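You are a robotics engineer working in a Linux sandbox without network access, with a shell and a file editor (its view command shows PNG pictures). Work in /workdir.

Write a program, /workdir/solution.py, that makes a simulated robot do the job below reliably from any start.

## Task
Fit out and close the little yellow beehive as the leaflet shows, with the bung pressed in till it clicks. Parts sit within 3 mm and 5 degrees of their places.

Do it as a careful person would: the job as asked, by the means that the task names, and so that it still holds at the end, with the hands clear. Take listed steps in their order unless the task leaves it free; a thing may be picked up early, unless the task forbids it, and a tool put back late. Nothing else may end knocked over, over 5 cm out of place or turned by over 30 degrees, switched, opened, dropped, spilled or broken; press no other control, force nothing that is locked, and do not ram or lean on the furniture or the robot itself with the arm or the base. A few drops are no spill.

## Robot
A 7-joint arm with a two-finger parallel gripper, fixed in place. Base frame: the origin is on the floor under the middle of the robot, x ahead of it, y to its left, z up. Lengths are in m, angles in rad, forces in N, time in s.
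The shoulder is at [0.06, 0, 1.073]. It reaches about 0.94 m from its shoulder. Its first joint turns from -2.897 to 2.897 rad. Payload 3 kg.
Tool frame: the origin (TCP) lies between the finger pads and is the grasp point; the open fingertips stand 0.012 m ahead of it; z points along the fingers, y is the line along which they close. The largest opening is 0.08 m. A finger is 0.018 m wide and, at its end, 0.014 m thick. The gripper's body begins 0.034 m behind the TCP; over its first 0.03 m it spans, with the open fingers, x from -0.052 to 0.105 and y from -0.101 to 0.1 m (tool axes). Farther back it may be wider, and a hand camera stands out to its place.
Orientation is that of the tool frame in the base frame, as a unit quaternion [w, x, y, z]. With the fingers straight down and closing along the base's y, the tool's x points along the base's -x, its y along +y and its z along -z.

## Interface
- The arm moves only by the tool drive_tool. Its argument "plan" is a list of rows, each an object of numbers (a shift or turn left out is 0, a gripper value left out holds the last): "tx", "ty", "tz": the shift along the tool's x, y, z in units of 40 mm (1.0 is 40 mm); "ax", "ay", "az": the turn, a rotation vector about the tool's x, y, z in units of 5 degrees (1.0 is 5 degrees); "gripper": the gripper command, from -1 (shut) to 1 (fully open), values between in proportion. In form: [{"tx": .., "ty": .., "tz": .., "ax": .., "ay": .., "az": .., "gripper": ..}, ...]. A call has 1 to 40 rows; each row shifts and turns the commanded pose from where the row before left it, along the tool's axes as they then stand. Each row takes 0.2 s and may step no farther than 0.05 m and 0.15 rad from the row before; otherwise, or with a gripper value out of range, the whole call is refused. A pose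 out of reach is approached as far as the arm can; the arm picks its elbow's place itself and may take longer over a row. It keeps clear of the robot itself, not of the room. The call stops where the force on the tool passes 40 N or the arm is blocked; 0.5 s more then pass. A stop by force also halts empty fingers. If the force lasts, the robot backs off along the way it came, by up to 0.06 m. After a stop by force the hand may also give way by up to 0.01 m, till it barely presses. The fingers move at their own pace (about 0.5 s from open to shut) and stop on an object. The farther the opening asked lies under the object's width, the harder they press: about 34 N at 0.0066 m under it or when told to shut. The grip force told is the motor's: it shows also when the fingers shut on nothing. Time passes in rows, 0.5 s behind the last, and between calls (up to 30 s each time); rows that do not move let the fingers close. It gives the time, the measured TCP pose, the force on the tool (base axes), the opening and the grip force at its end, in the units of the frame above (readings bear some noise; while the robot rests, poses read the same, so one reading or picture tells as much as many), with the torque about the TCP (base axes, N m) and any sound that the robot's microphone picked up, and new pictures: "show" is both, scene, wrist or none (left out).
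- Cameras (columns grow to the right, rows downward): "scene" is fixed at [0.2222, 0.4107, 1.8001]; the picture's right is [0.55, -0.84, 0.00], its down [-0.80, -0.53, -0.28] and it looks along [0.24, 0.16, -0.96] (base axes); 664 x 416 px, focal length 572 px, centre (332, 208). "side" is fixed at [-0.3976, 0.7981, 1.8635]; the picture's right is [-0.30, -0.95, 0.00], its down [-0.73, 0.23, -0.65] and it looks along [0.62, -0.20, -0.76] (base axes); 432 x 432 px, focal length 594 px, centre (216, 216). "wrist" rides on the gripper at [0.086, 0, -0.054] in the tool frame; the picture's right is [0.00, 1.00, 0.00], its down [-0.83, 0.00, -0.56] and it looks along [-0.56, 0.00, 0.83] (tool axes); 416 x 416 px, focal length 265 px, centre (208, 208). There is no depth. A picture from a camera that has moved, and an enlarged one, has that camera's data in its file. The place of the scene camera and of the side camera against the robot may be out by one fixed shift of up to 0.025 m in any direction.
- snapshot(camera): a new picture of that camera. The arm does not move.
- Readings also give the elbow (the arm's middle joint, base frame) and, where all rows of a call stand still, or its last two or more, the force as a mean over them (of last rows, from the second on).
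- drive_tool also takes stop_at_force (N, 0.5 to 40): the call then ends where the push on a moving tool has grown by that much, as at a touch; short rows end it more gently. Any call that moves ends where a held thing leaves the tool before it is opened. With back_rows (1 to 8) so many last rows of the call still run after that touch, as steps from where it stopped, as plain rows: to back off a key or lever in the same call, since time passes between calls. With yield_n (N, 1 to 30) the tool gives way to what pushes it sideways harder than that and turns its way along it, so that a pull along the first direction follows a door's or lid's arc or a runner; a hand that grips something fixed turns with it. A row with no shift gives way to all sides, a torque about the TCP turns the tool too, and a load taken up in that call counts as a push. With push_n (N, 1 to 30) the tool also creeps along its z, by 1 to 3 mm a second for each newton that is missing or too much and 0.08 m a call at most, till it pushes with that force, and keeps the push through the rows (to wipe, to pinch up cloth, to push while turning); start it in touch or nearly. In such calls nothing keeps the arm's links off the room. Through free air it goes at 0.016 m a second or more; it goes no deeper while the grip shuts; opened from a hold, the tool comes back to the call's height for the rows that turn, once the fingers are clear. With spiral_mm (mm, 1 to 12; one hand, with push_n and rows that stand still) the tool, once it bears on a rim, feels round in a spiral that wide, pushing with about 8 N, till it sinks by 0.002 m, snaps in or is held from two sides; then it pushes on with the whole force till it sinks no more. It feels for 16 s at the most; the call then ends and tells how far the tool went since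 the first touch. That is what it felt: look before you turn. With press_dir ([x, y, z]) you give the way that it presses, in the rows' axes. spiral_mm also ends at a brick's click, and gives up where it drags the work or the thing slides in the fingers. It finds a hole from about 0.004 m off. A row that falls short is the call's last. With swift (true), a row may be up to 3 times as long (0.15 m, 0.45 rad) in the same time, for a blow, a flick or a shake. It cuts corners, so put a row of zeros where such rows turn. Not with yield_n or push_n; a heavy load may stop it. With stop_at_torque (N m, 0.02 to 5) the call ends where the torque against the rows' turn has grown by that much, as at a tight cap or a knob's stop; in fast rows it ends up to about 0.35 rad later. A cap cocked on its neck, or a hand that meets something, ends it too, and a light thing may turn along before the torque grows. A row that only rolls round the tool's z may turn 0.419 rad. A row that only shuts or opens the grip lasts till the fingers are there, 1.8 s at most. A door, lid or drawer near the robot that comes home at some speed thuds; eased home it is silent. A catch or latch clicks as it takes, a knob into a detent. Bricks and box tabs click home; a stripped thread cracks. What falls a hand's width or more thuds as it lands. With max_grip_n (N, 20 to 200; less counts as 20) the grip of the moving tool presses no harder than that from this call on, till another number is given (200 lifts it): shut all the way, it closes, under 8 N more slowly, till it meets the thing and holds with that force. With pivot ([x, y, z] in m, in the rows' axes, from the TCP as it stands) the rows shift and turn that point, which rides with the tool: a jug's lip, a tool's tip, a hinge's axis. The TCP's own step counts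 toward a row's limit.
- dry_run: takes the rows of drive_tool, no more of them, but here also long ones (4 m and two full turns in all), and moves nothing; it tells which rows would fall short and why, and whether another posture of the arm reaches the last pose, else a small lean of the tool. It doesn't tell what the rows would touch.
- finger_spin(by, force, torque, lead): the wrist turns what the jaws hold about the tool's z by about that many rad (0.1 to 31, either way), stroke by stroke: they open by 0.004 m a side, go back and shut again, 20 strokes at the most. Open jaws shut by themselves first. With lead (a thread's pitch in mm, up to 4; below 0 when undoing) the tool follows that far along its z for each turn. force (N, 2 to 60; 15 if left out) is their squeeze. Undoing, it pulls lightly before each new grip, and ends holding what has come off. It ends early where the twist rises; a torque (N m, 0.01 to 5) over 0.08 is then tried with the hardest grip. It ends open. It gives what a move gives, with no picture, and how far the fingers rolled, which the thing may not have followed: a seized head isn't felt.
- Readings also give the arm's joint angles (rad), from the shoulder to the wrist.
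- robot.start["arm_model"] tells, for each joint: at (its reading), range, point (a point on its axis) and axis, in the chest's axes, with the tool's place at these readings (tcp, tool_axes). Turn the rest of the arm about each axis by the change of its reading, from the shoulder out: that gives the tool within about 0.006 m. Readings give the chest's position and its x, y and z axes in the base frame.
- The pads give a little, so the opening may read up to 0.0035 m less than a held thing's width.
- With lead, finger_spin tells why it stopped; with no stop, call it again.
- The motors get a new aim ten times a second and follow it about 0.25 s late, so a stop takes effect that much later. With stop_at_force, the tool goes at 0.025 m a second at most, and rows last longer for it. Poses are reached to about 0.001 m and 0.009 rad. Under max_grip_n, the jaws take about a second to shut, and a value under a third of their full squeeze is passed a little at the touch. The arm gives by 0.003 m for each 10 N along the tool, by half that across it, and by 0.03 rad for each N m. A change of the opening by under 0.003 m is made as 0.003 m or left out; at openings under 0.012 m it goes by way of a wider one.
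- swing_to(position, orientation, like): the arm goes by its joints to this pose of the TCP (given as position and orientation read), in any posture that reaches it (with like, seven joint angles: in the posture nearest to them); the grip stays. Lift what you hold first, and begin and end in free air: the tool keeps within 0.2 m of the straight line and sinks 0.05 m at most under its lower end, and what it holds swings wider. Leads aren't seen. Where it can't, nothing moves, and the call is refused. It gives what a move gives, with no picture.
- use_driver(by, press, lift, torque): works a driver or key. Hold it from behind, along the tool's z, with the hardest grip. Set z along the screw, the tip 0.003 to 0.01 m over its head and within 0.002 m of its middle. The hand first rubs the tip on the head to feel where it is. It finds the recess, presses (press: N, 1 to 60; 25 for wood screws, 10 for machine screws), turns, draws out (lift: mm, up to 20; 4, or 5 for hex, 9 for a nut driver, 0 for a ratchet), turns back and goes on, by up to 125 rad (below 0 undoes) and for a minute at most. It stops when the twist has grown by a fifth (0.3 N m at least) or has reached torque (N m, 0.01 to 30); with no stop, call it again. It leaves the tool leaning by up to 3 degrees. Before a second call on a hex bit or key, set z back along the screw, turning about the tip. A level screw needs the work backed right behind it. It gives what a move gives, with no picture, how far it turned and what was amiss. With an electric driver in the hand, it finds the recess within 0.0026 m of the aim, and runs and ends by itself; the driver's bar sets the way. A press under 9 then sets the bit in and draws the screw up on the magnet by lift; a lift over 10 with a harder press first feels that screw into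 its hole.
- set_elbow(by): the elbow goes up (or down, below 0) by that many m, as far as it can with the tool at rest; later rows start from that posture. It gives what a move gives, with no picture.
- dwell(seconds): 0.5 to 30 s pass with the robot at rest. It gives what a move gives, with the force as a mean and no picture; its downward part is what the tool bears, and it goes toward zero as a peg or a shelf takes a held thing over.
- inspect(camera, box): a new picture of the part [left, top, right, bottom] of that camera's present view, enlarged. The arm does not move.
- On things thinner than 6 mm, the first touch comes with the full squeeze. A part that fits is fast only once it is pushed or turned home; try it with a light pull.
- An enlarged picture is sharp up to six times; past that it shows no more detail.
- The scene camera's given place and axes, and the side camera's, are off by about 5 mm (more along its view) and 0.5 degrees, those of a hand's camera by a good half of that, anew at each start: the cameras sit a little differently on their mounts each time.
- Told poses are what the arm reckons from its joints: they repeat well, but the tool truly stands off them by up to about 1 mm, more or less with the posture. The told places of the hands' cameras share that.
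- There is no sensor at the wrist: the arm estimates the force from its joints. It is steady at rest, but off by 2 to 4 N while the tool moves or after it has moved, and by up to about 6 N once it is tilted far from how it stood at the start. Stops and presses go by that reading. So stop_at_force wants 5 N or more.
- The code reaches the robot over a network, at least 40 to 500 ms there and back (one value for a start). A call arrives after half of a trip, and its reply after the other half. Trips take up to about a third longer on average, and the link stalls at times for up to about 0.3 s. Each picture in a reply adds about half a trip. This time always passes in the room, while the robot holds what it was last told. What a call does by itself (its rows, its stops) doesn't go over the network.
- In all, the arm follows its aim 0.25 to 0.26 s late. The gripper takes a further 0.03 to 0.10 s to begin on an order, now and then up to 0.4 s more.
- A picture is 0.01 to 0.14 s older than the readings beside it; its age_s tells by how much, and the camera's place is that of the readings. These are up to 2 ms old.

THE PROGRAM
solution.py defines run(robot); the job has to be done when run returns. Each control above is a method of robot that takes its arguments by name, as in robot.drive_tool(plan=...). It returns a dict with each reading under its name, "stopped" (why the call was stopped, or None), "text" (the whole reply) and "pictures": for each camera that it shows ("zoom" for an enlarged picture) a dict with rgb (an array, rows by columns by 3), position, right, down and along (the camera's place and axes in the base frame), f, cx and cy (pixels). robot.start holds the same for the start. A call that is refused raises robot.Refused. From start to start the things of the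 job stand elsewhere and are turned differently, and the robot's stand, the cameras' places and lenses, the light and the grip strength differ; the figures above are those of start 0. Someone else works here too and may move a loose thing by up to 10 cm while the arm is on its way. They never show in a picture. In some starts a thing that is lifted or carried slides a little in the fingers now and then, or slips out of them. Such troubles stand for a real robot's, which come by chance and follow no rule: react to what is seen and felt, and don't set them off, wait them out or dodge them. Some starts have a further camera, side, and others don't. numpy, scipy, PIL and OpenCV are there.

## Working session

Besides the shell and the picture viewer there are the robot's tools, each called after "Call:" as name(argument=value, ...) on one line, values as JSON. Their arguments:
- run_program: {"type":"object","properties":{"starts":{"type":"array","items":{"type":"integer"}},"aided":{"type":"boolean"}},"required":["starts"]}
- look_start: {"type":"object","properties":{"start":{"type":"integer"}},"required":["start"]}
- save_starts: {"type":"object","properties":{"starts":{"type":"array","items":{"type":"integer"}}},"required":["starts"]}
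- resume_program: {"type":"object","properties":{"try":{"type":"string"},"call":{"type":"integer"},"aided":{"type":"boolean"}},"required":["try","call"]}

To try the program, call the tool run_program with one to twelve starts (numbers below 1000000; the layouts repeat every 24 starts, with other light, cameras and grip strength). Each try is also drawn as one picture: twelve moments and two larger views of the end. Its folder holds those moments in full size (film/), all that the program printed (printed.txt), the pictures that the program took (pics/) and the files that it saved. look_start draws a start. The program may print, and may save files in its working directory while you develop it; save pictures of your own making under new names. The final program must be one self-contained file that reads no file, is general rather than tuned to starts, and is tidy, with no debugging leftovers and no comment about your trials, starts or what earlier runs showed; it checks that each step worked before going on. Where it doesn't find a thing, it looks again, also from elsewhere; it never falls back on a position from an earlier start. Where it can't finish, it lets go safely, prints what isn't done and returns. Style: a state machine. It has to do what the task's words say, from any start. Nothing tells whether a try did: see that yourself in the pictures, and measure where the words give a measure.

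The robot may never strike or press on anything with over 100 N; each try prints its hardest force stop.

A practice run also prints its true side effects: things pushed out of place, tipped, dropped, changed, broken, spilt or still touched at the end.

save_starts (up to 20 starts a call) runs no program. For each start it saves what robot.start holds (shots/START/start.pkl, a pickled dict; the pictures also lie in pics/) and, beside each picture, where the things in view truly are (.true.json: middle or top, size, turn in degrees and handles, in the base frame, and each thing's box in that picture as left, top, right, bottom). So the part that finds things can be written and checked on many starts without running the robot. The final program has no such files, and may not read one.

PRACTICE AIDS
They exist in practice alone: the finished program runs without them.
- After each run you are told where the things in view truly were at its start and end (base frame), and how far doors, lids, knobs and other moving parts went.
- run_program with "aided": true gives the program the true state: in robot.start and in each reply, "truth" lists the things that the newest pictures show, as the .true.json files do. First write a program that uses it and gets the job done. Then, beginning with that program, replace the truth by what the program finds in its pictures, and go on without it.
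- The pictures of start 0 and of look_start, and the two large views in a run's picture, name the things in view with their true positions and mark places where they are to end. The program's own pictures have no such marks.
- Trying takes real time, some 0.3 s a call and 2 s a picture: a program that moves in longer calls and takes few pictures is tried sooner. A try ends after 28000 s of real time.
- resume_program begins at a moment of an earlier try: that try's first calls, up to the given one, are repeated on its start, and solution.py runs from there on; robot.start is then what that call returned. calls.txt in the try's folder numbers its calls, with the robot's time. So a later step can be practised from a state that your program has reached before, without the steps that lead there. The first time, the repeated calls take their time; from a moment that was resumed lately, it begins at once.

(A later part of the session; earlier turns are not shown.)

```bash
cd /workdir; cat src/60_steps.py
```

```text
# ----------------------------------------------------------------------------
# The leaflet's steps, and how each part is held for its step
# ----------------------------------------------------------------------------

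@dataclass
class Grip:
    tool: np.ndarray    # the tool's pose in the part's frame
    entry: np.ndarray   # the same before the fingers close: in closing they may draw a light part over and turn it
    width: float
    wide: float         # the opening with which they come down
    cost: float
    play: float = 3.5 * MM  # how much wider than the part they open to let it go

    @property
    def loose(self):
        return max(self.width + self.play, 13 * MM)

    def holds(self, opening):
        """Whether the shut fingers stand as far apart as they should on the part, which may have stayed askew."""
        askew = 20 * MM * np.sin(angle_between(self.entry, self.tool))
        return max(self.width - 4.5 * MM, 2 * MM) < opening < self.width + askew + 2.5 * MM


def grips(spots, heading, width, depths, tilt, asides=(0,), skews=(0,), handicap=0.0):
    """Ways to pinch a part from its top, in mm and degrees; the first spot and depth and that tilt are best.

    spots: places on its top. heading: the camera's side. depths: how far down the fingertips reach.
    asides, skews: how far off centre and how far turned the fingers may come down.
    """
    options = []
    for (i, place), (j, depth), lean in itertools.product(enumerate(spots), enumerate(depths), range(-24, 51, 4)):
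        T = hand_pose(np.array(place) * MM, heading * DEG, lean * DEG) @ shift(z=-FINGER_TIP / 2)
        T = raised(T, (place[2] - depth) * MM - lowest(T, fingers(0)[:1]))
        for aside, skew in itertools.product(asides, skews):
            entry = nudged(T, at_mm(*place), [0, 0, 0, 0, 0, skew * DEG]) @ shift(y=aside * MM)
            wide = ((width + 26 * np.sin(abs(skew) * DEG)) / np.cos(skew * DEG) + 2 * abs(aside) + 12) * MM
            cost = handicap + 0.15 * i + 0.6 * j + ((lean - tilt) / 25) ** 2 + abs(aside) / 8 + abs(skew) / 20
            if wide < WIDE_OPEN + 5 * MM:
                options.append(Grip(T, entry, width * MM, min(wide, WIDE_OPEN), cost))
    return options


def pinches(spots, axis, width, play=3.5):
    """Ways to pinch a part that has fallen over: closing along this axis of it, at the spots (mm), from all round."""
    options, axes = [], np.eye(3)
    for place, angle, side, back in itertools.product(spots, np.arange(0, 360, 12) * DEG, (1, -1), (0, 4, 8)):
        across, ahead = side * axes[axis], apply(turn(*axes[axis] * angle), axes[axis - 1])
        T = pose(np.c_[np.cross(across, ahead), across, ahead], (np.array(place) - back * ahead) * MM)
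        options.append(Grip(T, T, width * MM, (width + 12) * MM, 1.5 + back / 8, play * MM))
    return options


@dataclass(eq=False)
class Step:
    """Putting a part on a seat. Places and heights are in mm from the seat."""
    part: Thing
    base: Thing                     # what it goes on or in
    seat: np.ndarray                # its pose there
    grips: list
    halts: tuple = ((0, 0, 20),)    # places from which to look on the way in
    mouths: tuple = (10,)           # heights at which it is steadied before it goes straight on down
    slack: float = 8                # held up higher than this, it has missed its seat
    drops: tuple = (0,)             # heights from which it may be let go where the fingers have no room lower down
    leans: tuple = (0,)             # the degrees by which it may lean when it is let go
    cant: float = 0                 # the degrees by which it has to lean toward the front till then
    snug: bool = False              # whether it counts as seated only once it has been felt or heard to go home
    tolerance: float = 3.5          # seen farther from its seat than this, it is set right; most seats guide it home
    aside: bool = False             # whether it only moves the part about, to make room or to take it better
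    over: "Step" = None             # the step that seats a part over which this one has to go
    again: bool = False             # whether the part is already there, but may have been dragged off its seat

    @property
    def goal(self):
        """The part's pose on its seat; if it goes over another part, it shares its play with that."""
        goal = self.base.pose @ self.seat
        if self.over is None or self.over.part.holder is not self.base:
            return goal
        under, seat = self.over.part, self.over.goal
        play = offset(nearest_turn(under.shape.alike(under.pose), seat), seat)
        return nudged(goal, seat, play * [0.4, 0.4, 0, 0, 0, 0.5])


def leaflet_steps(bench):
    """The steps in the leaflet's order."""
    hive, board = bench.hive, bench.board
    excluder_grips = grips([(0, 0, 88)], 90, 4, (20, 12), 12) + pinches([(0, 0, 79), (0, 38, 79)], 0, 4)
    feeder_grips = grips([(0, 0, 88)], 0, 12, (19, 12), 8)
    frame_grips = grips([(0, 0, 84)], 90, 16, (17, 12, 6), 10) + pinches([(0, 0, 80), (0, 24, 80), (0, 38, 80)], 0, 16)
    block_grips = grips([(0, -y, 22) for y in (2, 4, 6, 8, 10)], 90, 50, (13, 9), 20, (0, -11, 11))
    board_grips = grips([(x, y, 20) for y in (0, -20, -40) for x in (49, -49)], 90, 14, (13,), 4, (0, -12, 12))
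    bung_grips = grips([(0, 0, 17.5)], 0, 37, (9.5,), 0, (0, -9, 9, -18, 18))
    roof_grips = grips([(0, 0, 57)], 0, 20, (19,), 8, (0, -12, 12))
    board_step = Step(board, hive, at_mm(0, 0, 100), board_grips, [(0, 0, 20)], [4], 4.5, tolerance=2.3)
    board_again = replace(board_step, tolerance=1.7, again=True)
    return [
        Step(bench.excluder, hive, at_mm(SLOT_X, 0, 10), excluder_grips, [(6, 0, 104)], [94]),
        Step(bench.feeder, hive, at_mm(73, 0, 10), feeder_grips, [(0, 0, 104)], [94, 3], tolerance=1.6),
        *[Step(frame, hive, at_mm(x, 0, 15), frame_grips, [(0, 0, 100), (0, 0, 20)], [11], 5, (0, 8, 14))
          for frame, x in zip(bench.frames, NOTCH_X)],
        Step(bench.block, hive, at_mm(CRADLE[0], CRADLE[1] + 0.3, 10), block_grips, [(0, -4, 105)], [8], 2.2,
             cant=4, snug=True),
        board_step,
        Step(bench.bung, board, at_mm(0, 0, 0), bung_grips, [(0, 0, 36), (0, 0, 18)], [8], 3.5, snug=True),
        board_again,
        Step(bench.roof, hive, at_mm(0, 0, 90), roof_grips, [(0, 0, 45)], [19, 3], 5,
             snug=True, tolerance=1.6, over=board_again),
    ]


def spare_grips(bench):
    """Further grips that serve only to move things about on the table."""
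    across = grips([(-x, 0, 22) for x in (0, 8, 16)], 0, 24, (15,), 0, (0, -12, 12, -24, 24), (0, -20, 20, -40, 40))
    cornerwise = []
    for skew in (-8, 8, -16, 16, -24, 24):
        width = 50 * np.cos(skew * DEG) + 23 * np.sin(abs(skew) * DEG)
        cornerwise += grips([(0, 0, 22)], 90 + skew, width, (15,), 20, handicap=abs(skew) / 20)
    by_lug_or_foot = pinches([(0, 54, 80), (0, -54, 80)], 2, 8, 26) + pinches([(0, 0, 6), (0, 34, 6)], 0, 12)
    at_arms_length = grips([(-5, 0, 17.5), (-10, 0, 17.5)], 0, 37, (11,), 32, (0, -9, 9), handicap=1)
    return {
        **dict.fromkeys(bench.frames, by_lug_or_foot),
        bench.block: across + cornerwise + pinches([(0, 0, 11), (0, 7, 5), (0, 7, 17)], 0, 50)
                     + pinches([(0, 0, 12), (15, 0, 11)], 1, 23) + pinches([(16, 0, 11)], 2, 22),
        bench.feeder: pinches([(0, 0, 79)], 1, 12) + pinches([(0, 34, 55), (0, 34, 12), (0, 0, 12)], 0, 41),
        bench.bung: at_arms_length + pinches([(0, 0, 11.5), (0, 0, 8.5)], 0, 37),
        bench.rack: grips([(0, 54, 100), (0, -54, 100)], 0, 12, (20,), 4),
        bench.stand: grips([(0, y, 22) for y in (0, 25)], 90, 48, (15,), 4),
    }


def likeliest(missed):
    """Where (mm) to try next for a seat, with about 1 mm of play, that has been missed at these places."""
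    grid = np.array(list(itertools.product(np.arange(-8, 9) * 0.3, repeat=2)))
    fits = np.abs(grid[:, None] - np.vstack([grid, *missed])).max(2) < 1
    odds = np.exp(-(grid ** 2).sum(1)) * 0.25 ** fits[:, len(grid):].sum(1)
    return grid[(odds @ fits[:, :len(grid)]).argmax()]


@dataclass
class Plan:
    step: Step
    grip: Grip
    pick: np.ndarray    # the turn that makes the part lie the way round that the grip means
    place: np.ndarray   # its pose, so turned, against its seat when it is let go
    drop: float         # the same upward
    cost: float


EASY = 6.0      # a plan that costs no more than this needs no bettering
POSTURES = [np.eye(4), turn(x=np.pi / 2), turn(y=np.pi / 2), turn(x=np.pi)]     # upright, on a side, upside down


class Planner:
    def __init__(self, bench, steps):
        self.bench = bench
        self.setbacks = []      # poses of the tool from which taking a part has come to nothing
        self.handles = spare_grips(bench)
        for step in steps:
            if not step.again:
                self.handles[step.part] = step.grips + self.handles.get(step.part, [])

    def picks(self, part, T, options):
        """(cost, grip, turn) for each of the grips with which the part can be taken at T, the best first."""
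        bench, spins, ways = self.bench, part.shape.alike(np.eye(4)), []
        obstacles, beside = bench.obstacles(part), Obstacles(bench.around(part))
        itself, bearing = Obstacles([(T, part.shape.hull)]), bench.arm.reach.bearing(T[:3, 3])
        for grip in options:
            tools = [T @ spin @ grip.entry for spin in spins]
            costs = [bench.strain(P, grip.wide, obstacles, LIFT) + 0.2 * abs(wrap(yaw_of(P) - bearing)) for P in tools]
            cost, tool, spin = min(zip(costs, tools, spins), key=first)
            if np.isfinite(cost):
                cost += grip.cost + shortfall(itself.clearance(tool, HAND), 2 * MM, 8 * MM)
                cost += sum(1.5 * np.exp(-((offset(tool, P) / MM_DEG / 12) ** 2).sum()) for P in self.setbacks)
                if not np.allclose(grip.entry, grip.tool):
                    cost += shortfall(beside.clearance(tool @ inverse(grip.tool), part.shape.hull), 3 * MM, 10 * MM)
                hand = np.vstack([HAND, fingers(grip.wide)])
                if np.isfinite(cost) and all(solids.clearance(backed(tool, by), hand) > 0
                                             for by in (0, 0.02, 0.05) for solids in (itself, obstacles)):
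                    ways.append((cost, grip, spin))
        return sorted(ways, key=first)

    def seating(self, step, ways):
        """The best of the ways to take the part that also serves to seat it, or None."""
        bench, part, goal, best = self.bench, step.part, step.goal, None
        obstacles = bench.obstacles(part)
        for cost, grip, pick in ways:
            heading = yaw_of(part.pose @ pick @ grip.tool)
            spins = [pick] if part in bench.holders else part.shape.alike(np.eye(4))
            spins = [np.eye(4), turn(z=np.pi)] if step.aside and part.shape is BUNG else spins
            for drop, lean, spin in itertools.product(step.drops, step.leans, spins):
                total = cost + drop / 30 + abs(lean) / 12
                if best and total >= best.cost:
                    continue
                T = goal @ turn(x=step.cant * DEG) @ spin @ grip.tool @ turn(y=lean * DEG) @ inverse(grip.tool)
                T = raised(T, lowest(goal, part.shape.hull) - lowest(T, part.shape.hull))
                tool = raised(T @ grip.tool, drop * MM)
                total += bench.strain(tool, grip.loose, obstacles, LIFT) + 0.2 * abs(wrap(yaw_of(tool) - heading))
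                if total < (best.cost if best else np.inf):
                    best = Plan(step, grip, pick, inverse(goal) @ T, drop * MM, total)
        return best

    def free_places(self, part, T):
        """(room, pose) for the places on the table to which the part at T could be shifted."""
        bench, shape = self.bench, part.shape
        beside, core = Obstacles(bench.around(part)), (shape.corners(T) + apply(T, shape.middle)) / 2
        for x, y in itertools.product(np.arange(-0.6, 0.6, 0.025), repeat=2):
            way = shift(*bench.table.pose[:3, :2] @ (x, y))
            if bench.on_table(apply(way, core), 25 * MM):
                room = beside.clearance(way @ T, shape.hull)
                if room > 12 * MM:
                    yield room, way @ T

    def roomy_places(self, part, T, near, weight):
        """The part's middle at half of those places, ranked by their room less their weighted distance from `near`."""
        places = sorted(self.free_places(part, T), key=lambda place: (
            weight * np.linalg.norm((place[1] - near.pose)[:3, 3]) - min(place[0], 0.07)))
        return [apply(P, part.shape.middle) for _, P in places[::2]]

    def set_down(self, part, T, base=None, leans=(0,)):
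        base = base or self.bench.table
        return Step(part, base, inverse(base.pose) @ T, self.handles[part], leans=leans, aside=True)

    def rests(self, part, posture, places=None):
        """Steps that set the part down in this posture, turned all ways, on free parts of the table or at the places.

        The bung, or a part that has to be turned over, may be let go leaning if it is sure to fall into the posture.
        """
        bench, shape = self.bench, part.shape
        if shape is FRAME and posture is POSTURES[0]:
            yield from self.hangings(part)
            return
        beside, rest = Obstacles(bench.around(part)), bench.table.pose @ raised(posture, -lowest(posture, shape.hull))
        size = np.ptp(shape.corners(posture), axis=0)
        most = 0.7 * np.arctan2(size[:2].min(), size[2]) / DEG
        if most < 12:
            return
        leans = sorted((lean for lean in np.arange(-45, 46, 7.5) if abs(lean) < most), key=abs)
        if places is None and abs(lean_of(part.pose) - lean_of(posture)) < 20 * DEG:
            leans, places = leans[:5 if shape is BUNG else 1], self.roomy_places(part, rest, part, 0.6)
        elif places is None:
            places = self.roomy_places(part, rest, bench.hive, 0.1)[:45]
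        yaws = range(0, 180, 30) if abs(posture[2, 2]) > 0.5 else range(0, 360, 45)
        for place, yaw in itertools.product(places, yaws):
            T = nudged(rest, middle_axes(shape, rest), [0, 0, 0, 0, 0, yaw * DEG])
            T = shift(*(place - apply(T, shape.middle))[:2]) @ T
            if beside.clearance(T, shape.hull) > 12 * MM:
                yield self.set_down(part, T, leans=leans)

    def hangings(self, frame):
        """Steps that lay a frame's lugs on the walls of the holder or the hive, where it has room to swing down."""
        bench, places = self.bench, sorted(range(-60, 61, 12), key=abs)
        beside = Obstacles(bench.around(frame))
        for base, x, side in itertools.product((bench.rack, bench.hive), places, (1, -1)):
            lugs = base.pose @ at_mm(x, 0, 109)
            swing = [lugs @ turn(y=side * angle * DEG) @ at_mm(0, 0, -80) for angle in (-20, 0, 25, 50, 70, 90)]
            free = list(itertools.takewhile(lambda T: beside.clearance(T, FRAME.hull[1:]) > 2 * MM, swing))
            yield from (self.set_down(frame, T, base) for T in free[3:])

    def prospect(self, step, T):
        """The cost of the next move with the part at T: seating it or, if it lies over, turning it up on the spot."""
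        part, lean = step.part, lean_of(T)
        if lean < 20 * DEG:
            plans = [self.seating(step, self.picks(part, T, step.grips))]
        else:
            ways = self.picks(part, T, self.handles[part])[:30]
            plans = [self.seating(rest, ways) for posture in POSTURES if 20 * DEG < lean - lean_of(posture) < 110 * DEG
                     for rest in self.rests(part, posture, [apply(T, part.shape.middle)])]
        return min((plan.cost for plan in plans if plan), default=np.inf)

    def staging(self, step, limit):
        """A plan under this cost that sets the part down as upright as can be, and where it can be taken better."""
        part, lean, best, least = step.part, lean_of(step.part.pose), None, np.inf
        ways, enough = self.picks(part, part.pose, self.handles[part])[:60], 3 if lean < 20 * DEG else EASY
        for posture in POSTURES:
            gain = lean - lean_of(posture)
            for rest in self.rests(part, posture) if ways and -30 * DEG < gain < 125 * DEG else ():
                move = self.seating(rest, ways)
                if move and move.cost < min(limit, least):
                    after = 0 if rest.base is not self.bench.table else self.prospect(step, rest.goal)
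                    after = min(after, EASY + 2) if gain > 60 * DEG else after
                    if after < limit and move.cost + after < least:
                        best, least = move, move.cost + after
                        if move.cost < max(ways[0][0] + 2, enough) and after < enough:
                            break
            if best:
                break
        return best

    def plan(self, step):
        """A plan for the step, or else one that makes the step possible or easier; None if there is neither."""
        part = step.part
        best = self.seating(step, self.picks(part, part.pose, step.grips))
        if step.aside or part.shape is EXCLUDER or best and (best.cost < EASY or part.shape is FRAME):
            return best
        return self.staging(step, best.cost - 2 if best else np.inf) or best

    def pusher(self, part, direction, length):
        """(cost, first pose, last pose) of the shut fingers for pushing the part that far, or None."""
        bench, solid, options = self.bench, (part.pose, part.shape.hull), []
        obstacles, itself = bench.obstacles(part), Obstacles([solid])
        middle, heights = apply(part.pose, part.shape.middle), part.shape.corners(part.pose)[:, 2]
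        bearing, hand = np.arctan2(direction[1], direction[0]), np.vstack([HAND, fingers(0)])
        for height, aside in itertools.product(np.linspace(heights.max() - 7 * MM, heights.min() + 7 * MM, 8),
                                               np.arange(-12, 13, 3) * MM):
            behind = apply(upright((*middle[:2], height), bearing), (-0.2, aside, 0))
            spot = behind + direction * (cast(behind, direction, [solid]) - 14 * MM).clip(0, 1)
            for heading, tilt in itertools.product(np.arange(4) * np.pi / 2, np.array([0, 16, -16, 32]) * DEG):
                tool = hand_pose(spot, bearing + heading, tilt) @ shift(z=-FINGER_TIP / 2)
                if 0 < itself.clearance(shift(*-8 * MM * direction) @ tool, hand) < 20 * MM:
                    way = [shift(*direction * s) @ tool for s in (-8 * MM, length / 2, length + 3 * MM)]
                    if all(obstacles.clearance(backed(T, by), hand) > MM for T in way for by in (0, 0.03)):
                        cost = max(bench.strain(T, 0, obstacles, LIFT) for T in way)
                        options.append((cost + abs(aside) / 0.01 + (height - heights.min()) / 0.05, way[0], way[-1]))
        return min((option for option in options if np.isfinite(option[0])), key=first, default=None)

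    def shove(self, part):
        """(first pose, last pose of the fingers, the part's new pose) for pushing it to where it can be taken; or None.

        On its way the part may brush along its neighbours.
        """
        bench, shape, T = self.bench, part.shape, part.pose
        beside = Obstacles(bench.around(part))
        least = min(beside.clearance(T, shape.hull), 3 * MM) - 2.5 * MM
        along = min((T[:3, axis] for axis in np.argsort(shape.low - shape.high)[:2]), key=lambda v: round(abs(v[2]), 1))
        swings = np.array([0, 180, 90, -90, 45, -45, 135, -135]) * DEG
        directions = [apply(turn(z=swing), unit(along * [1, 1, 0])) for swing in swings]
        directions = [d for d in directions if self.pusher(part, d, 0.02)]
        for length in np.arange(0.02, 0.11, 0.01):
            directions = [d for d in directions
                          if beside.clearance(shift(*d * length) @ T, shape.hull) > least - length / 5
                          and bench.on_table(apply(T, shape.middle)[None] + d * length, 10 * MM)]
            for direction in directions:
                nearly = shift(*direction * (length - 5 * MM)) @ T
                if any(cost < EASY for cost, _, _ in self.picks(part, nearly, self.handles[part])):
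                    way = self.pusher(part, direction, length)
                    if way:
                        return *way[1:], shift(*direction * length) @ T
        return None

    def parking(self, thing):
        """Steps that set a thing aside: on the table, the nearest first, and last on the crown board's battens."""
        bench, board = self.bench, self.bench.board
        places = sorted((T for _, T in self.free_places(thing, thing.pose)),
                        key=lambda T: np.linalg.norm((T - thing.pose)[:3, 3]))
        steps = [self.set_down(thing, T) for T in places[1:60]]
        if thing is bench.rack and board.holder is bench.table and board.pose is not None:
            on_battens = pose(thing.pose[:3, :3], apply(board.pose, (0, 0, BOARD.high[2])))
            steps.append(self.set_down(thing, on_battens, board))
        return steps

    @contextmanager
    def supposing(self, thing, T):
        """For the time being, take a thing on the table to be at T or, with None, gone."""
        home, thing.place = thing.place, None if T is None else inverse(self.bench.table.pose) @ T
        yield
        thing.place = home

    def clearing(self, step):
        """A step that moves a neighbour out of this step's way, or None."""
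        bench, part = self.bench, step.part
        neighbours = [thing for thing in bench.loose if thing.holder is bench.table and thing is not part.root
                      and thing.pose is not None and lean_of(thing.pose) < 5 * DEG]
        for thing in sorted(neighbours, key=lambda t: distance(part.pose[None, :3, 3], t.pose, t.shape.hull)[0])[:2]:
            with self.supposing(thing, None):
                ideal = self.plan(step)
                options = [grip for _, grip, _ in self.picks(part, part.pose, self.handles[part])]
            ways = self.picks(thing, thing.pose, self.handles[thing]) if ideal else []
            for aside in self.parking(thing) if ways else ():
                limit = max(ideal.cost + 2, EASY)
                with self.supposing(thing, aside.goal):
                    plan = any(cost < limit for cost, _, _ in self.picks(part, part.pose, options)) and self.plan(step)
                if plan and plan.cost < limit and self.seating(aside, ways):
                    return aside
        return None
```

```bash
cd /workdir; cat src/30_vision.py
```

```text
# ----------------------------------------------------------------------------
# Seeing: colour finds a thing roughly, its edges give the exact pose
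# ----------------------------------------------------------------------------

# For each colour, the mix of red, green and blue in which it stands out from the table.
COLOURS = {"yellow": (0, 1, -1), "pale": (0, 0.6, 0), "tan": (0, 1, 0), "white": (0, 0, 0.5),
           "blue": (-1, 0, 0.8), "red": (1, -1.4, 0)}

# How freely a fit may shift and turn a thing (standard deviations).
MM_DEG = np.array([MM] * 3 + [DEG] * 3)
ON_TABLE = MM_DEG * [5, 5, 0.5, 0.1, 0.1, 5]
ANYWHERE = MM_DEG * [30, 30, 30, 1, 1, 5]
BENEATH = MM_DEG * [5, 5, 1.5, 0.15, 0.15, 3]
IN_FINGERS = MM_DEG * [0.4, 0.3, 0.8, 0.7, 0.4, 0.3]

GAMMA = 2.2     # a blurred edge keeps its place only in linear light


def sample(image, pixels):
    count, channels = pixels.size // 2, image.shape[2:]
    sheet = np.resize(np.float32(pixels - 0.5), (count // 500 + 1, 500, 2))
    values = cv2.remap(image, sheet, None, cv2.INTER_LINEAR, borderMode=cv2.BORDER_REPLICATE)
    return values.reshape(-1, *channels)[:count].reshape(pixels.shape[:-1] + channels)


class View:
    """One picture with its camera. `cover` lists (pose, boxes) of what is known to block the view."""

    def __init__(self, picture, mount=np.eye(4), cover=()):
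        axes = np.array([picture["right"], picture["down"], picture["along"]], float).T
        self.told = pose(Rotation.from_matrix(axes).as_matrix(), picture["position"])
        self.camera = self.told @ mount
        self.f = picture["f"]
        self.centre = np.array([picture["cx"], picture["cy"]])
        self.light = cv2.GaussianBlur(np.asarray(picture["rgb"], np.float32) ** GAMMA, (0, 0), 0.8)
        self.image = self.light ** (1 / GAMMA)
        self.size = np.array(self.image.shape[1::-1])
        self.cover = list(cover)
        gx, gy = (cv2.Sobel(self.image, cv2.CV_32F, *order) / 8 for order in ((1, 0), (0, 1)))
        xx, yy, xy = (gx * gx).sum(2), (gy * gy).sum(2), (gx * gy).sum(2)
        slope = np.sqrt(xx + yy)
        self.grain = 1.0 + 1.5 * np.percentile(slope, 40)
        crest = slope > 0.75 * cv2.dilate(slope, np.ones((3, 3)))
        strength = crest * slope ** 2 / (slope ** 2 + (2 * self.grain) ** 2)
        self.edges = np.dstack([xx - yy, 2 * xy]) * (strength / (slope ** 2 + 1e-6))[..., None]

    @property
    def eye(self):
        return self.camera[:3, 3]

    def project(self, points):
        local = apply(inverse(self.camera), points)
        return self.centre + self.f * local[..., :2] / np.maximum(local[..., 2:], 1e-3)

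    def shows(self, points, others=()):
        """Which points lie in the picture with nothing known before them."""
        pixels = self.project(points)
        seen = ((pixels > 4) & (pixels < self.size - 4)).all(1)
        for T, boxes in [*self.cover, *others]:
            if seen.any():
                back = inverse(T)
                seen[seen] = ~hidden(apply(back, points[seen]), apply(back, self.eye), boxes)
        return seen


class Outline:
    """The edges of a shape at a pose as one view should show them."""

    def __init__(self, shape, T, view, others=()):
        points = apply(T, shape.points)
        pixels = view.project(points)
        directions = shape.tangents @ T[:3, :3].T
        along = (view.project(points + MM * directions) - pixels) / MM
        scale = view.f / np.linalg.norm(points - view.eye, axis=1)
        length = np.linalg.norm(along, axis=1)
        keep = view.shows(points, [(T, shape.boxes), *others]) & (length > 0.1 * scale)
        self.solid = T, shape.boxes
        on_top = (shape.faces @ T[2, :3]).max(1) > 0.55
        self.view, self.on_top, self.directions = view, on_top[keep], directions[keep]
        self.points, self.pixels, self.scale = points[keep], pixels[keep], scale[keep]
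        self.tangents = along[keep] / length[keep, None]
        self.normals = self.tangents[:, ::-1] * [-1, 1]
        self.share_seen = keep[on_top].mean()

    def telling(self):
        """How much the top edges would move in the picture if the shape stood higher (0 to 1)."""
        moved = ((self.view.project(self.points + [0, 0, MM]) - self.pixels) * self.normals).sum(1) / (MM * self.scale)
        return self.share_seen * np.abs(moved[self.on_top]).mean() if self.on_top.any() else 0.0

    def measure(self, reach):
        """How far (pixels) the picture's edge lies from each point, within `reach` (m), and its weight."""
        width = np.clip(reach * self.scale, 2.0, 30.0)[:, None]
        steps = np.arange(-np.ceil(width.max()) - 1.5, np.ceil(width.max()) + 1.6, 0.5)
        line = self.pixels[:, None] + steps[None, :, None] * self.normals[:, None]
        profile = sum(sample(self.view.light, line + k * self.tangents[:, None]) for k in (-2, 0, 2)) / 3
        slope, contrast = (np.linalg.norm(p[:, 4:] - p[:, :-4], axis=2) / 2 for p in (profile, profile ** (1 / GAMMA)))
        before, here, after = slope[:, :-2], slope[:, 1:-1], slope[:, 2:]
        contrast, steps = contrast[:, 1:-1], steps[3:-3]
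        peaks = (here > before) & (here >= after) & (np.abs(steps) <= width) & (contrast > self.view.grain)
        merit = peaks * np.sqrt(contrast) * np.exp(-(steps / width) ** 2)
        best = np.arange(len(merit)), merit.argmax(1)
        curve = np.minimum(before[best] - 2 * here[best] + after[best], -1e-6)
        miss = steps[best[1]] + np.clip(0.25 * (before[best] - after[best]) / curve, -0.25, 0.25)
        return miss, peaks[best] * np.minimum(contrast[best] / (4 * self.view.grain), 1)

    def equations(self, reach, axes):
        """Weighted linear equations for a small motion of the points in the frame `axes`."""
        miss, weight = self.measure(reach)
        doubt = np.maximum(0.25 * reach * self.scale, 0.5)
        weight = np.sqrt(weight / (1 + (miss / doubt) ** 2) ** 2) / doubt * 0.25
        local = apply(inverse(self.view.camera), self.points)
        inward = -(self.normals * local[:, :2]).sum(1) / local[:, 2]
        pull = np.c_[self.normals, inward] * (self.view.f / local[:, 2:]) @ self.view.camera[:3, :3].T
        pull = pull @ axes[:3, :3]
        return np.c_[pull, np.cross(apply(inverse(axes), self.points), pull)] * weight[:, None], miss * weight

    def hits(self, within):
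        """How clearly (0 to 1) the picture shows an edge this close to each point."""
        miss, weight = self.measure(1.3 * within)
        return (np.abs(miss) < np.maximum(within * self.scale, 0.9)) * np.minimum(2 * weight, 1)

    def outermost(self):
        """Which points stand against the background."""
        back, rays = inverse(self.solid[0]), self.points - self.view.eye
        aside = np.cross(self.directions, rays)
        aside *= 0.7 * MM / np.linalg.norm(aside, axis=1, keepdims=True)
        beyond = [apply(back, self.view.eye + 3 * (rays + s * aside)) for s in (-1, 1)]
        left, right = (hidden(points, apply(back, self.view.eye), self.solid[1]) for points in beyond)
        return ~(left & right)

    def doubled(self):
        """Which points have another of the shape's edges right on top of their own in the picture."""
        apart = (self.pixels[None] - self.pixels[:, None]) / self.scale[:, None, None]
        across, along = (np.abs(apart @ axis[..., None])[..., 0] for axis in (self.normals, self.tangents))
        off_line = np.linalg.norm(np.cross(self.points[None] - self.points[:, None], self.directions[:, None]), axis=2)
        parallel = np.abs(self.tangents @ self.tangents.T) > 0.95
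        return ((off_line > 3 * MM) & (across < 0.5 * MM) & (along < 2 * MM) & parallel).any(1)


def middle_axes(shape, T):
    return upright(apply(T, shape.middle), yaw_of(T))


def fit(shape, T, views, spread, reach=2 * MM, axes=None, others=()):
    """Pull the shape's edges onto the pictures'; `spread` says how freely it moves in `axes`."""
    axes = middle_axes(shape, T) if axes is None else axes
    start, change = T, np.zeros(6)
    for width in np.maximum(reach * np.array([1, 1, 0.7, 0.5, 0.35, 0.25, 0.25]), 0.5 * MM):
        normal, pull = np.diag(1 / spread ** 2), -change / spread ** 2
        for view in views:
            outline = Outline(shape, T, view, others)
            if len(outline.points):
                rows, miss = outline.equations(width, axes)
                normal, pull = normal + rows.T @ rows, pull + rows.T @ miss
        change = change + np.linalg.solve(normal, pull)
        T = nudged(start, axes, change)
    return T


def support(shape, T, views, others=(), within=0.6 * MM):
    """The share of the shape's top edges that the views show where they should be."""
    outlines = [Outline(shape, T, view, others) for view in views]
    shown = sum(o.share_seen * o.hits(within)[o.on_top].mean() for o in outlines if o.on_top.sum() >= 12)
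    return float(shown / max(sum(o.share_seen for o in outlines), 0.15))


def support_aloft(shape, T, views, others=(), within=0.4 * MM, least=20):
    """The same for a part in the air, of which all edges count, and most those against the background.

    If fewer than `least` of their points can be seen, the rest count as missing.
    """
    outlines = [o for o in (Outline(shape, T, view, others) for view in views) if len(o.points)]
    trust = [np.where(o.outermost(), 1, 0.4) * np.where(o.doubled(), 0.4, 1) for o in outlines]
    return float(sum(t @ o.hits(within) for t, o in zip(trust, outlines)) / max(sum(t.sum() for t in trust), least))


def scan(shape, T, view, spans, axes=None, others=(), keep=3):
    """The best few poses on a grid round T; `spans` gives (half range, step) for each of six motions, or None."""
    axes = middle_axes(shape, T) if axes is None else axes
    outline = Outline(shape, T, view, others)
    if len(outline.points) < 12:
        return []
    pick = np.unique(np.linspace(0, len(outline.points) - 1, 160).astype(int))
    ranges = [np.arange(-round(s[0] / s[1]), round(s[0] / s[1]) + 1) * s[1] if s else np.zeros(1) for s in spans]
    coarse = max(s[1] for s in spans[:3] if s) * np.median(outline.scale)
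    edges = cv2.GaussianBlur(view.edges, (0, 0), max(0.45 * coarse, 0.7))
    shifts = np.array(list(itertools.product(*ranges[:3])))
    turns = np.array(list(itertools.product(*ranges[3:])))
    ends = [apply(inverse(axes), outline.points[pick] + k * outline.directions[pick]) for k in (0, MM)]
    scores = []
    for angles in turns:
        points, ahead = (apply(axes @ turn(*angles), end) for end in ends)
        along = view.project(ahead) - view.project(points)
        double = 2 * np.arctan2(along[:, 1], along[:, 0])
        pixels = view.project(points[None] + (shifts @ axes[:3, :3].T)[:, None])
        found = sample(edges, pixels) * ((pixels > 0) & (pixels < view.size)).all(2, keepdims=True)
        agree = -(found[..., 0] * np.cos(double) + found[..., 1] * np.sin(double))
        scores.append(np.maximum(agree, 0) @ np.where(outline.on_top[pick], 1.0, 0.5))
    scores = np.array(scores).reshape([len(r) for r in ranges[3:] + ranges[:3]])
    peaks = np.argwhere(scores == ndimage.maximum_filter(scores, 3, mode="nearest"))
    peaks = peaks[np.argsort(-scores[tuple(peaks.T)])[:keep]]
    return [nudged(T, axes, np.array([r[i] for r, i in zip(ranges, np.roll(peak, 3))])) for peak in peaks]


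def track(shape, T, views, spans, spread=ON_TABLE, axes=None, others=(), hints=()):
    """The best pose near T or the hints, and its support: by a scan, then by a finer one round the best of that."""
    view = max(views, key=lambda v: Outline(shape, T, v, others).share_seen * np.sqrt(v.f))
    best = T, 0.0
    for keep in (3, 2):
        reach = max(s[1] for s in spans[:3] if s)
        for guess in [*hints, *scan(shape, best[0], view, spans, axes, others, keep)]:
            P = fit(shape, guess, views, spread, reach, axes, others)
            best = max(best, (P, support(shape, P, views, others)), key=second)
        if not 0.3 < best[1] < 0.9:
            break
        spans, hints = [s and (1.5 * s[1], s[1] / 2) for s in spans], ()
    return best


def track_held(shape, T, views, tool, others):
    """The pose of a part in the fingers near T, and its support.

    It has most likely stayed, or slid straight down, at the most till its top is at the fingertips.
    """
    axes, best, merit = plumb(tool), (T, 0.0), -1.0
    depth = np.clip((shape.corners(T)[:, 2].max() - lowest(tool, fingers(0))) / MM, 10, 22)
    middle = nudged(T, axes, [0, 0, (depth / 2 - 2) * MM, 0, 0, 0])
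    for ranges in (None, (2, 0, depth / 2 + 4, 0, 0, 0), (9, 0, depth / 2 + 4, 0, 12, 0)):
        spans = ranges and spans_for(shape, ranges, MM)
        for guess in [P for view in views for P in scan(shape, middle, view, spans, axes, others)] if spans else [T]:
            P = fit(shape, guess, views, IN_FINGERS, 1.2 * MM, axes, others)
            backing = support_aloft(shape, P, views, others)
            doubt = 0.05 * np.linalg.norm(offset(P @ inverse(T) @ axes, axes) / MM_DEG / [1.5, 1.5, 6, 3, 1.5, 3])
            if backing - doubt > merit:
                best, merit = (P, backing), backing - doubt
        if merit > 0.85:
            break
    return best


def spans_for(shape, ranges, step=2 * MM):
    """Search spans from six half ranges in mm and degrees; turns are stepped to suit the shape's size."""
    steps = [step] * 3 + [1.3 * step / shape.radius] * 3
    spans = [(half, size) if half else None for half, size in zip(MM_DEG * ranges, steps)]
    return spans if shape.symmetry <= 2 else spans[:5] + [None]


def face_masks(outline, yaw, cell, half):
    """Weights for the means over a face and over a band round it."""
    grid = np.arange(-half, half + 1) * cell / MM
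    x = grid[:, None] * np.cos(yaw) + grid[None] * np.sin(yaw)
    y = grid[None] * np.cos(yaw) - grid[:, None] * np.sin(yaw)
    if np.isscalar(outline):
        depth = np.hypot(x, y) - outline
    else:
        depth = np.min([np.max([x0 - x, x - x1, y0 - y, y - y1], axis=0) for x0, x1, y0, y1 in outline], axis=0)
    inside = np.clip(0.5 - depth * MM / cell, 0, 1)
    band = (depth > 2) & (depth < 11)
    return np.float32(inside / inside.sum()), np.float32(band / band.sum())


def spot_shape(shape, view, floor, middle, radius, others=(), keep=4):
    """Likely upright poses of the shape on the level `floor` within `radius` of `middle`, with scores."""
    colour, height, outline = shape.face
    cell = (3.5 if shape.radius > 0.08 else 2.5) * MM
    half = int(np.ceil((shape.radius + 12 * MM) / cell))
    count = fft.next_fast_len(2 * (int(radius / cell) + half), real=True)
    line = (np.arange(count) - count // 2) * cell
    x, y = np.meshgrid(middle[0] + line, middle[1] + line, indexing="ij")
    points = np.dstack([x, y, np.full_like(x, floor + height * MM)])
    coarse = points[1::3, 1::3]
    seen = view.shows(coarse.reshape(-1, 3), others).reshape(coarse.shape[:2])
    seen = cv2.resize(np.float32(seen), (count, count), interpolation=cv2.INTER_NEAREST) > 0
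    if not seen.any():
        return []
    tone = sample(np.maximum(view.image @ np.float32(COLOURS[colour]), 0), view.project(points))
    tone = (tone - np.median(tone[seen])) * seen
    plain, squared = fft.rfft2(tone), fft.rfft2(tone ** 2)
    yaws = [0.0] if np.isscalar(outline) else np.arange(0, np.pi, min(10 * DEG, 8 * MM / shape.radius))
    best, best_yaw = np.full(x.shape, -np.inf), np.zeros(x.shape)
    for yaw in yaws:
        inside, band = (fft.rfft2(mask, x.shape).conj() for mask in face_masks(outline, yaw, cell, half))
        a, b, power = (fft.irfft2(s, x.shape) for s in (plain * inside, plain * band, squared * (inside + band) / 2))
        score = (a - b) / 2 / np.sqrt(np.maximum(power - (a + b) ** 2 / 4, 0) + 8 ** 2)
        best_yaw[score > best] = yaw
        best = np.maximum(best, score)
    best, best_yaw = (np.roll(image, (half, half), (0, 1)) for image in (best, best_yaw))
    best[np.hypot(x - middle[0], y - middle[1]) > radius] = 0
    peaks = np.argwhere((best == ndimage.maximum_filter(best, 11)) & (best > 0.25))
    peaks = peaks[np.argsort(-best[tuple(peaks.T)])[:keep]]
    return [(upright((x[i, j], y[i, j], floor), best_yaw[i, j]), float(best[i, j])) for i, j in peaks]


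def spot_leaflet(views, hive):
    """The pose behind the hive where a leaning sheet's outline best parts white from its ground, or None."""
    half_width, _, height = LEAFLET.high
    rim = np.array([(x * half_width, 0, 0, 0, 0, -1) for x in np.linspace(-1, 1, 15)]
                   + [(s * half_width, 0, z * height, s, 0, 0) for s in (-1, 1) for z in np.linspace(0.05, 0.95, 12)])
    places = apply(hive, list(itertools.product(np.arange(-0.2, 0.2, 0.005), np.arange(0.07, 0.35, 0.005), [0])))
    best, best_pose = 12.0, None
    for yaw in np.arange(-16, 17, 2) * DEG:
        R, score = turn(z=yaw_of(hive) + yaw) @ LEAFLET_LEAN, 0
        for view in views:
            tone = view.image @ np.float32([-0.6, 0, 1])
            inner, outer = (view.project(places[:, None] + apply(R, rim[:, :3] + s * 6 * MM * rim[:, 3:]))
                            for s in (-1, 1))
            shown = ((inner > 0) & (inner < view.size) & (outer > 0) & (outer < view.size)).all(2)
            score = score + (shown * np.clip((sample(tone, inner) - sample(tone, outer)) / 25, -1, 1)).sum(1)
        if score.max() > best:
            best, best_pose = score.max(), shift(*places[score.argmax()]) @ R
    return best_pose


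def spot_hive(view, floors, middle, radius):
    """The hive's pose and its support, on a table of unknown height."""
    guesses = [guess for floor in floors for guess in spot_shape(HIVE, view, floor, middle, radius, keep=1)]
    if not guesses:
        return None, 0.0
    T = max(guesses, key=second)[0]
    spans = spans_for(HIVE, (15, 15, 15, 0, 0, 5), 3 * MM)
    return max((track(HIVE, T @ turn(z=flip), [view], spans, ANYWHERE) for flip in (0, np.pi)), key=second)


def calibrate(sightings):
    """The hive's pose and the hand camera's true seat from (view, hive pose) pairs taken from several sides."""
    rim = shift(z=HIVE.high[2])
    rough = upright(apply(sightings[0][1], rim[:3, 3]), yaw_of(sightings[0][1]))
    spread = np.r_[MM_DEG * [20, 20, 20, 0.05, 0.05, 5], MM_DEG * [2.5, 2.5, 2.5, 0.3, 0.3, 0.3]]
    noise = MM_DEG * [0.3, 0.3, 0.4, 0.1, 0.1, 0.05]

    def unpack(x):
        return nudged(rough, rough, (x * spread)[:6]), nudged(np.eye(4), np.eye(4), (x * spread)[6:])

    def misses(x):
        top, mount = unpack(x)
        return np.concatenate([x] + [offset(view.told @ mount @ inverse(view.camera) @ T @ rim, top) / noise
                                     for view, T in sightings])

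    top, mount = unpack(least_squares(misses, np.zeros(12), loss="soft_l1", f_scale=2).x)
    return top @ inverse(rim), mount
```

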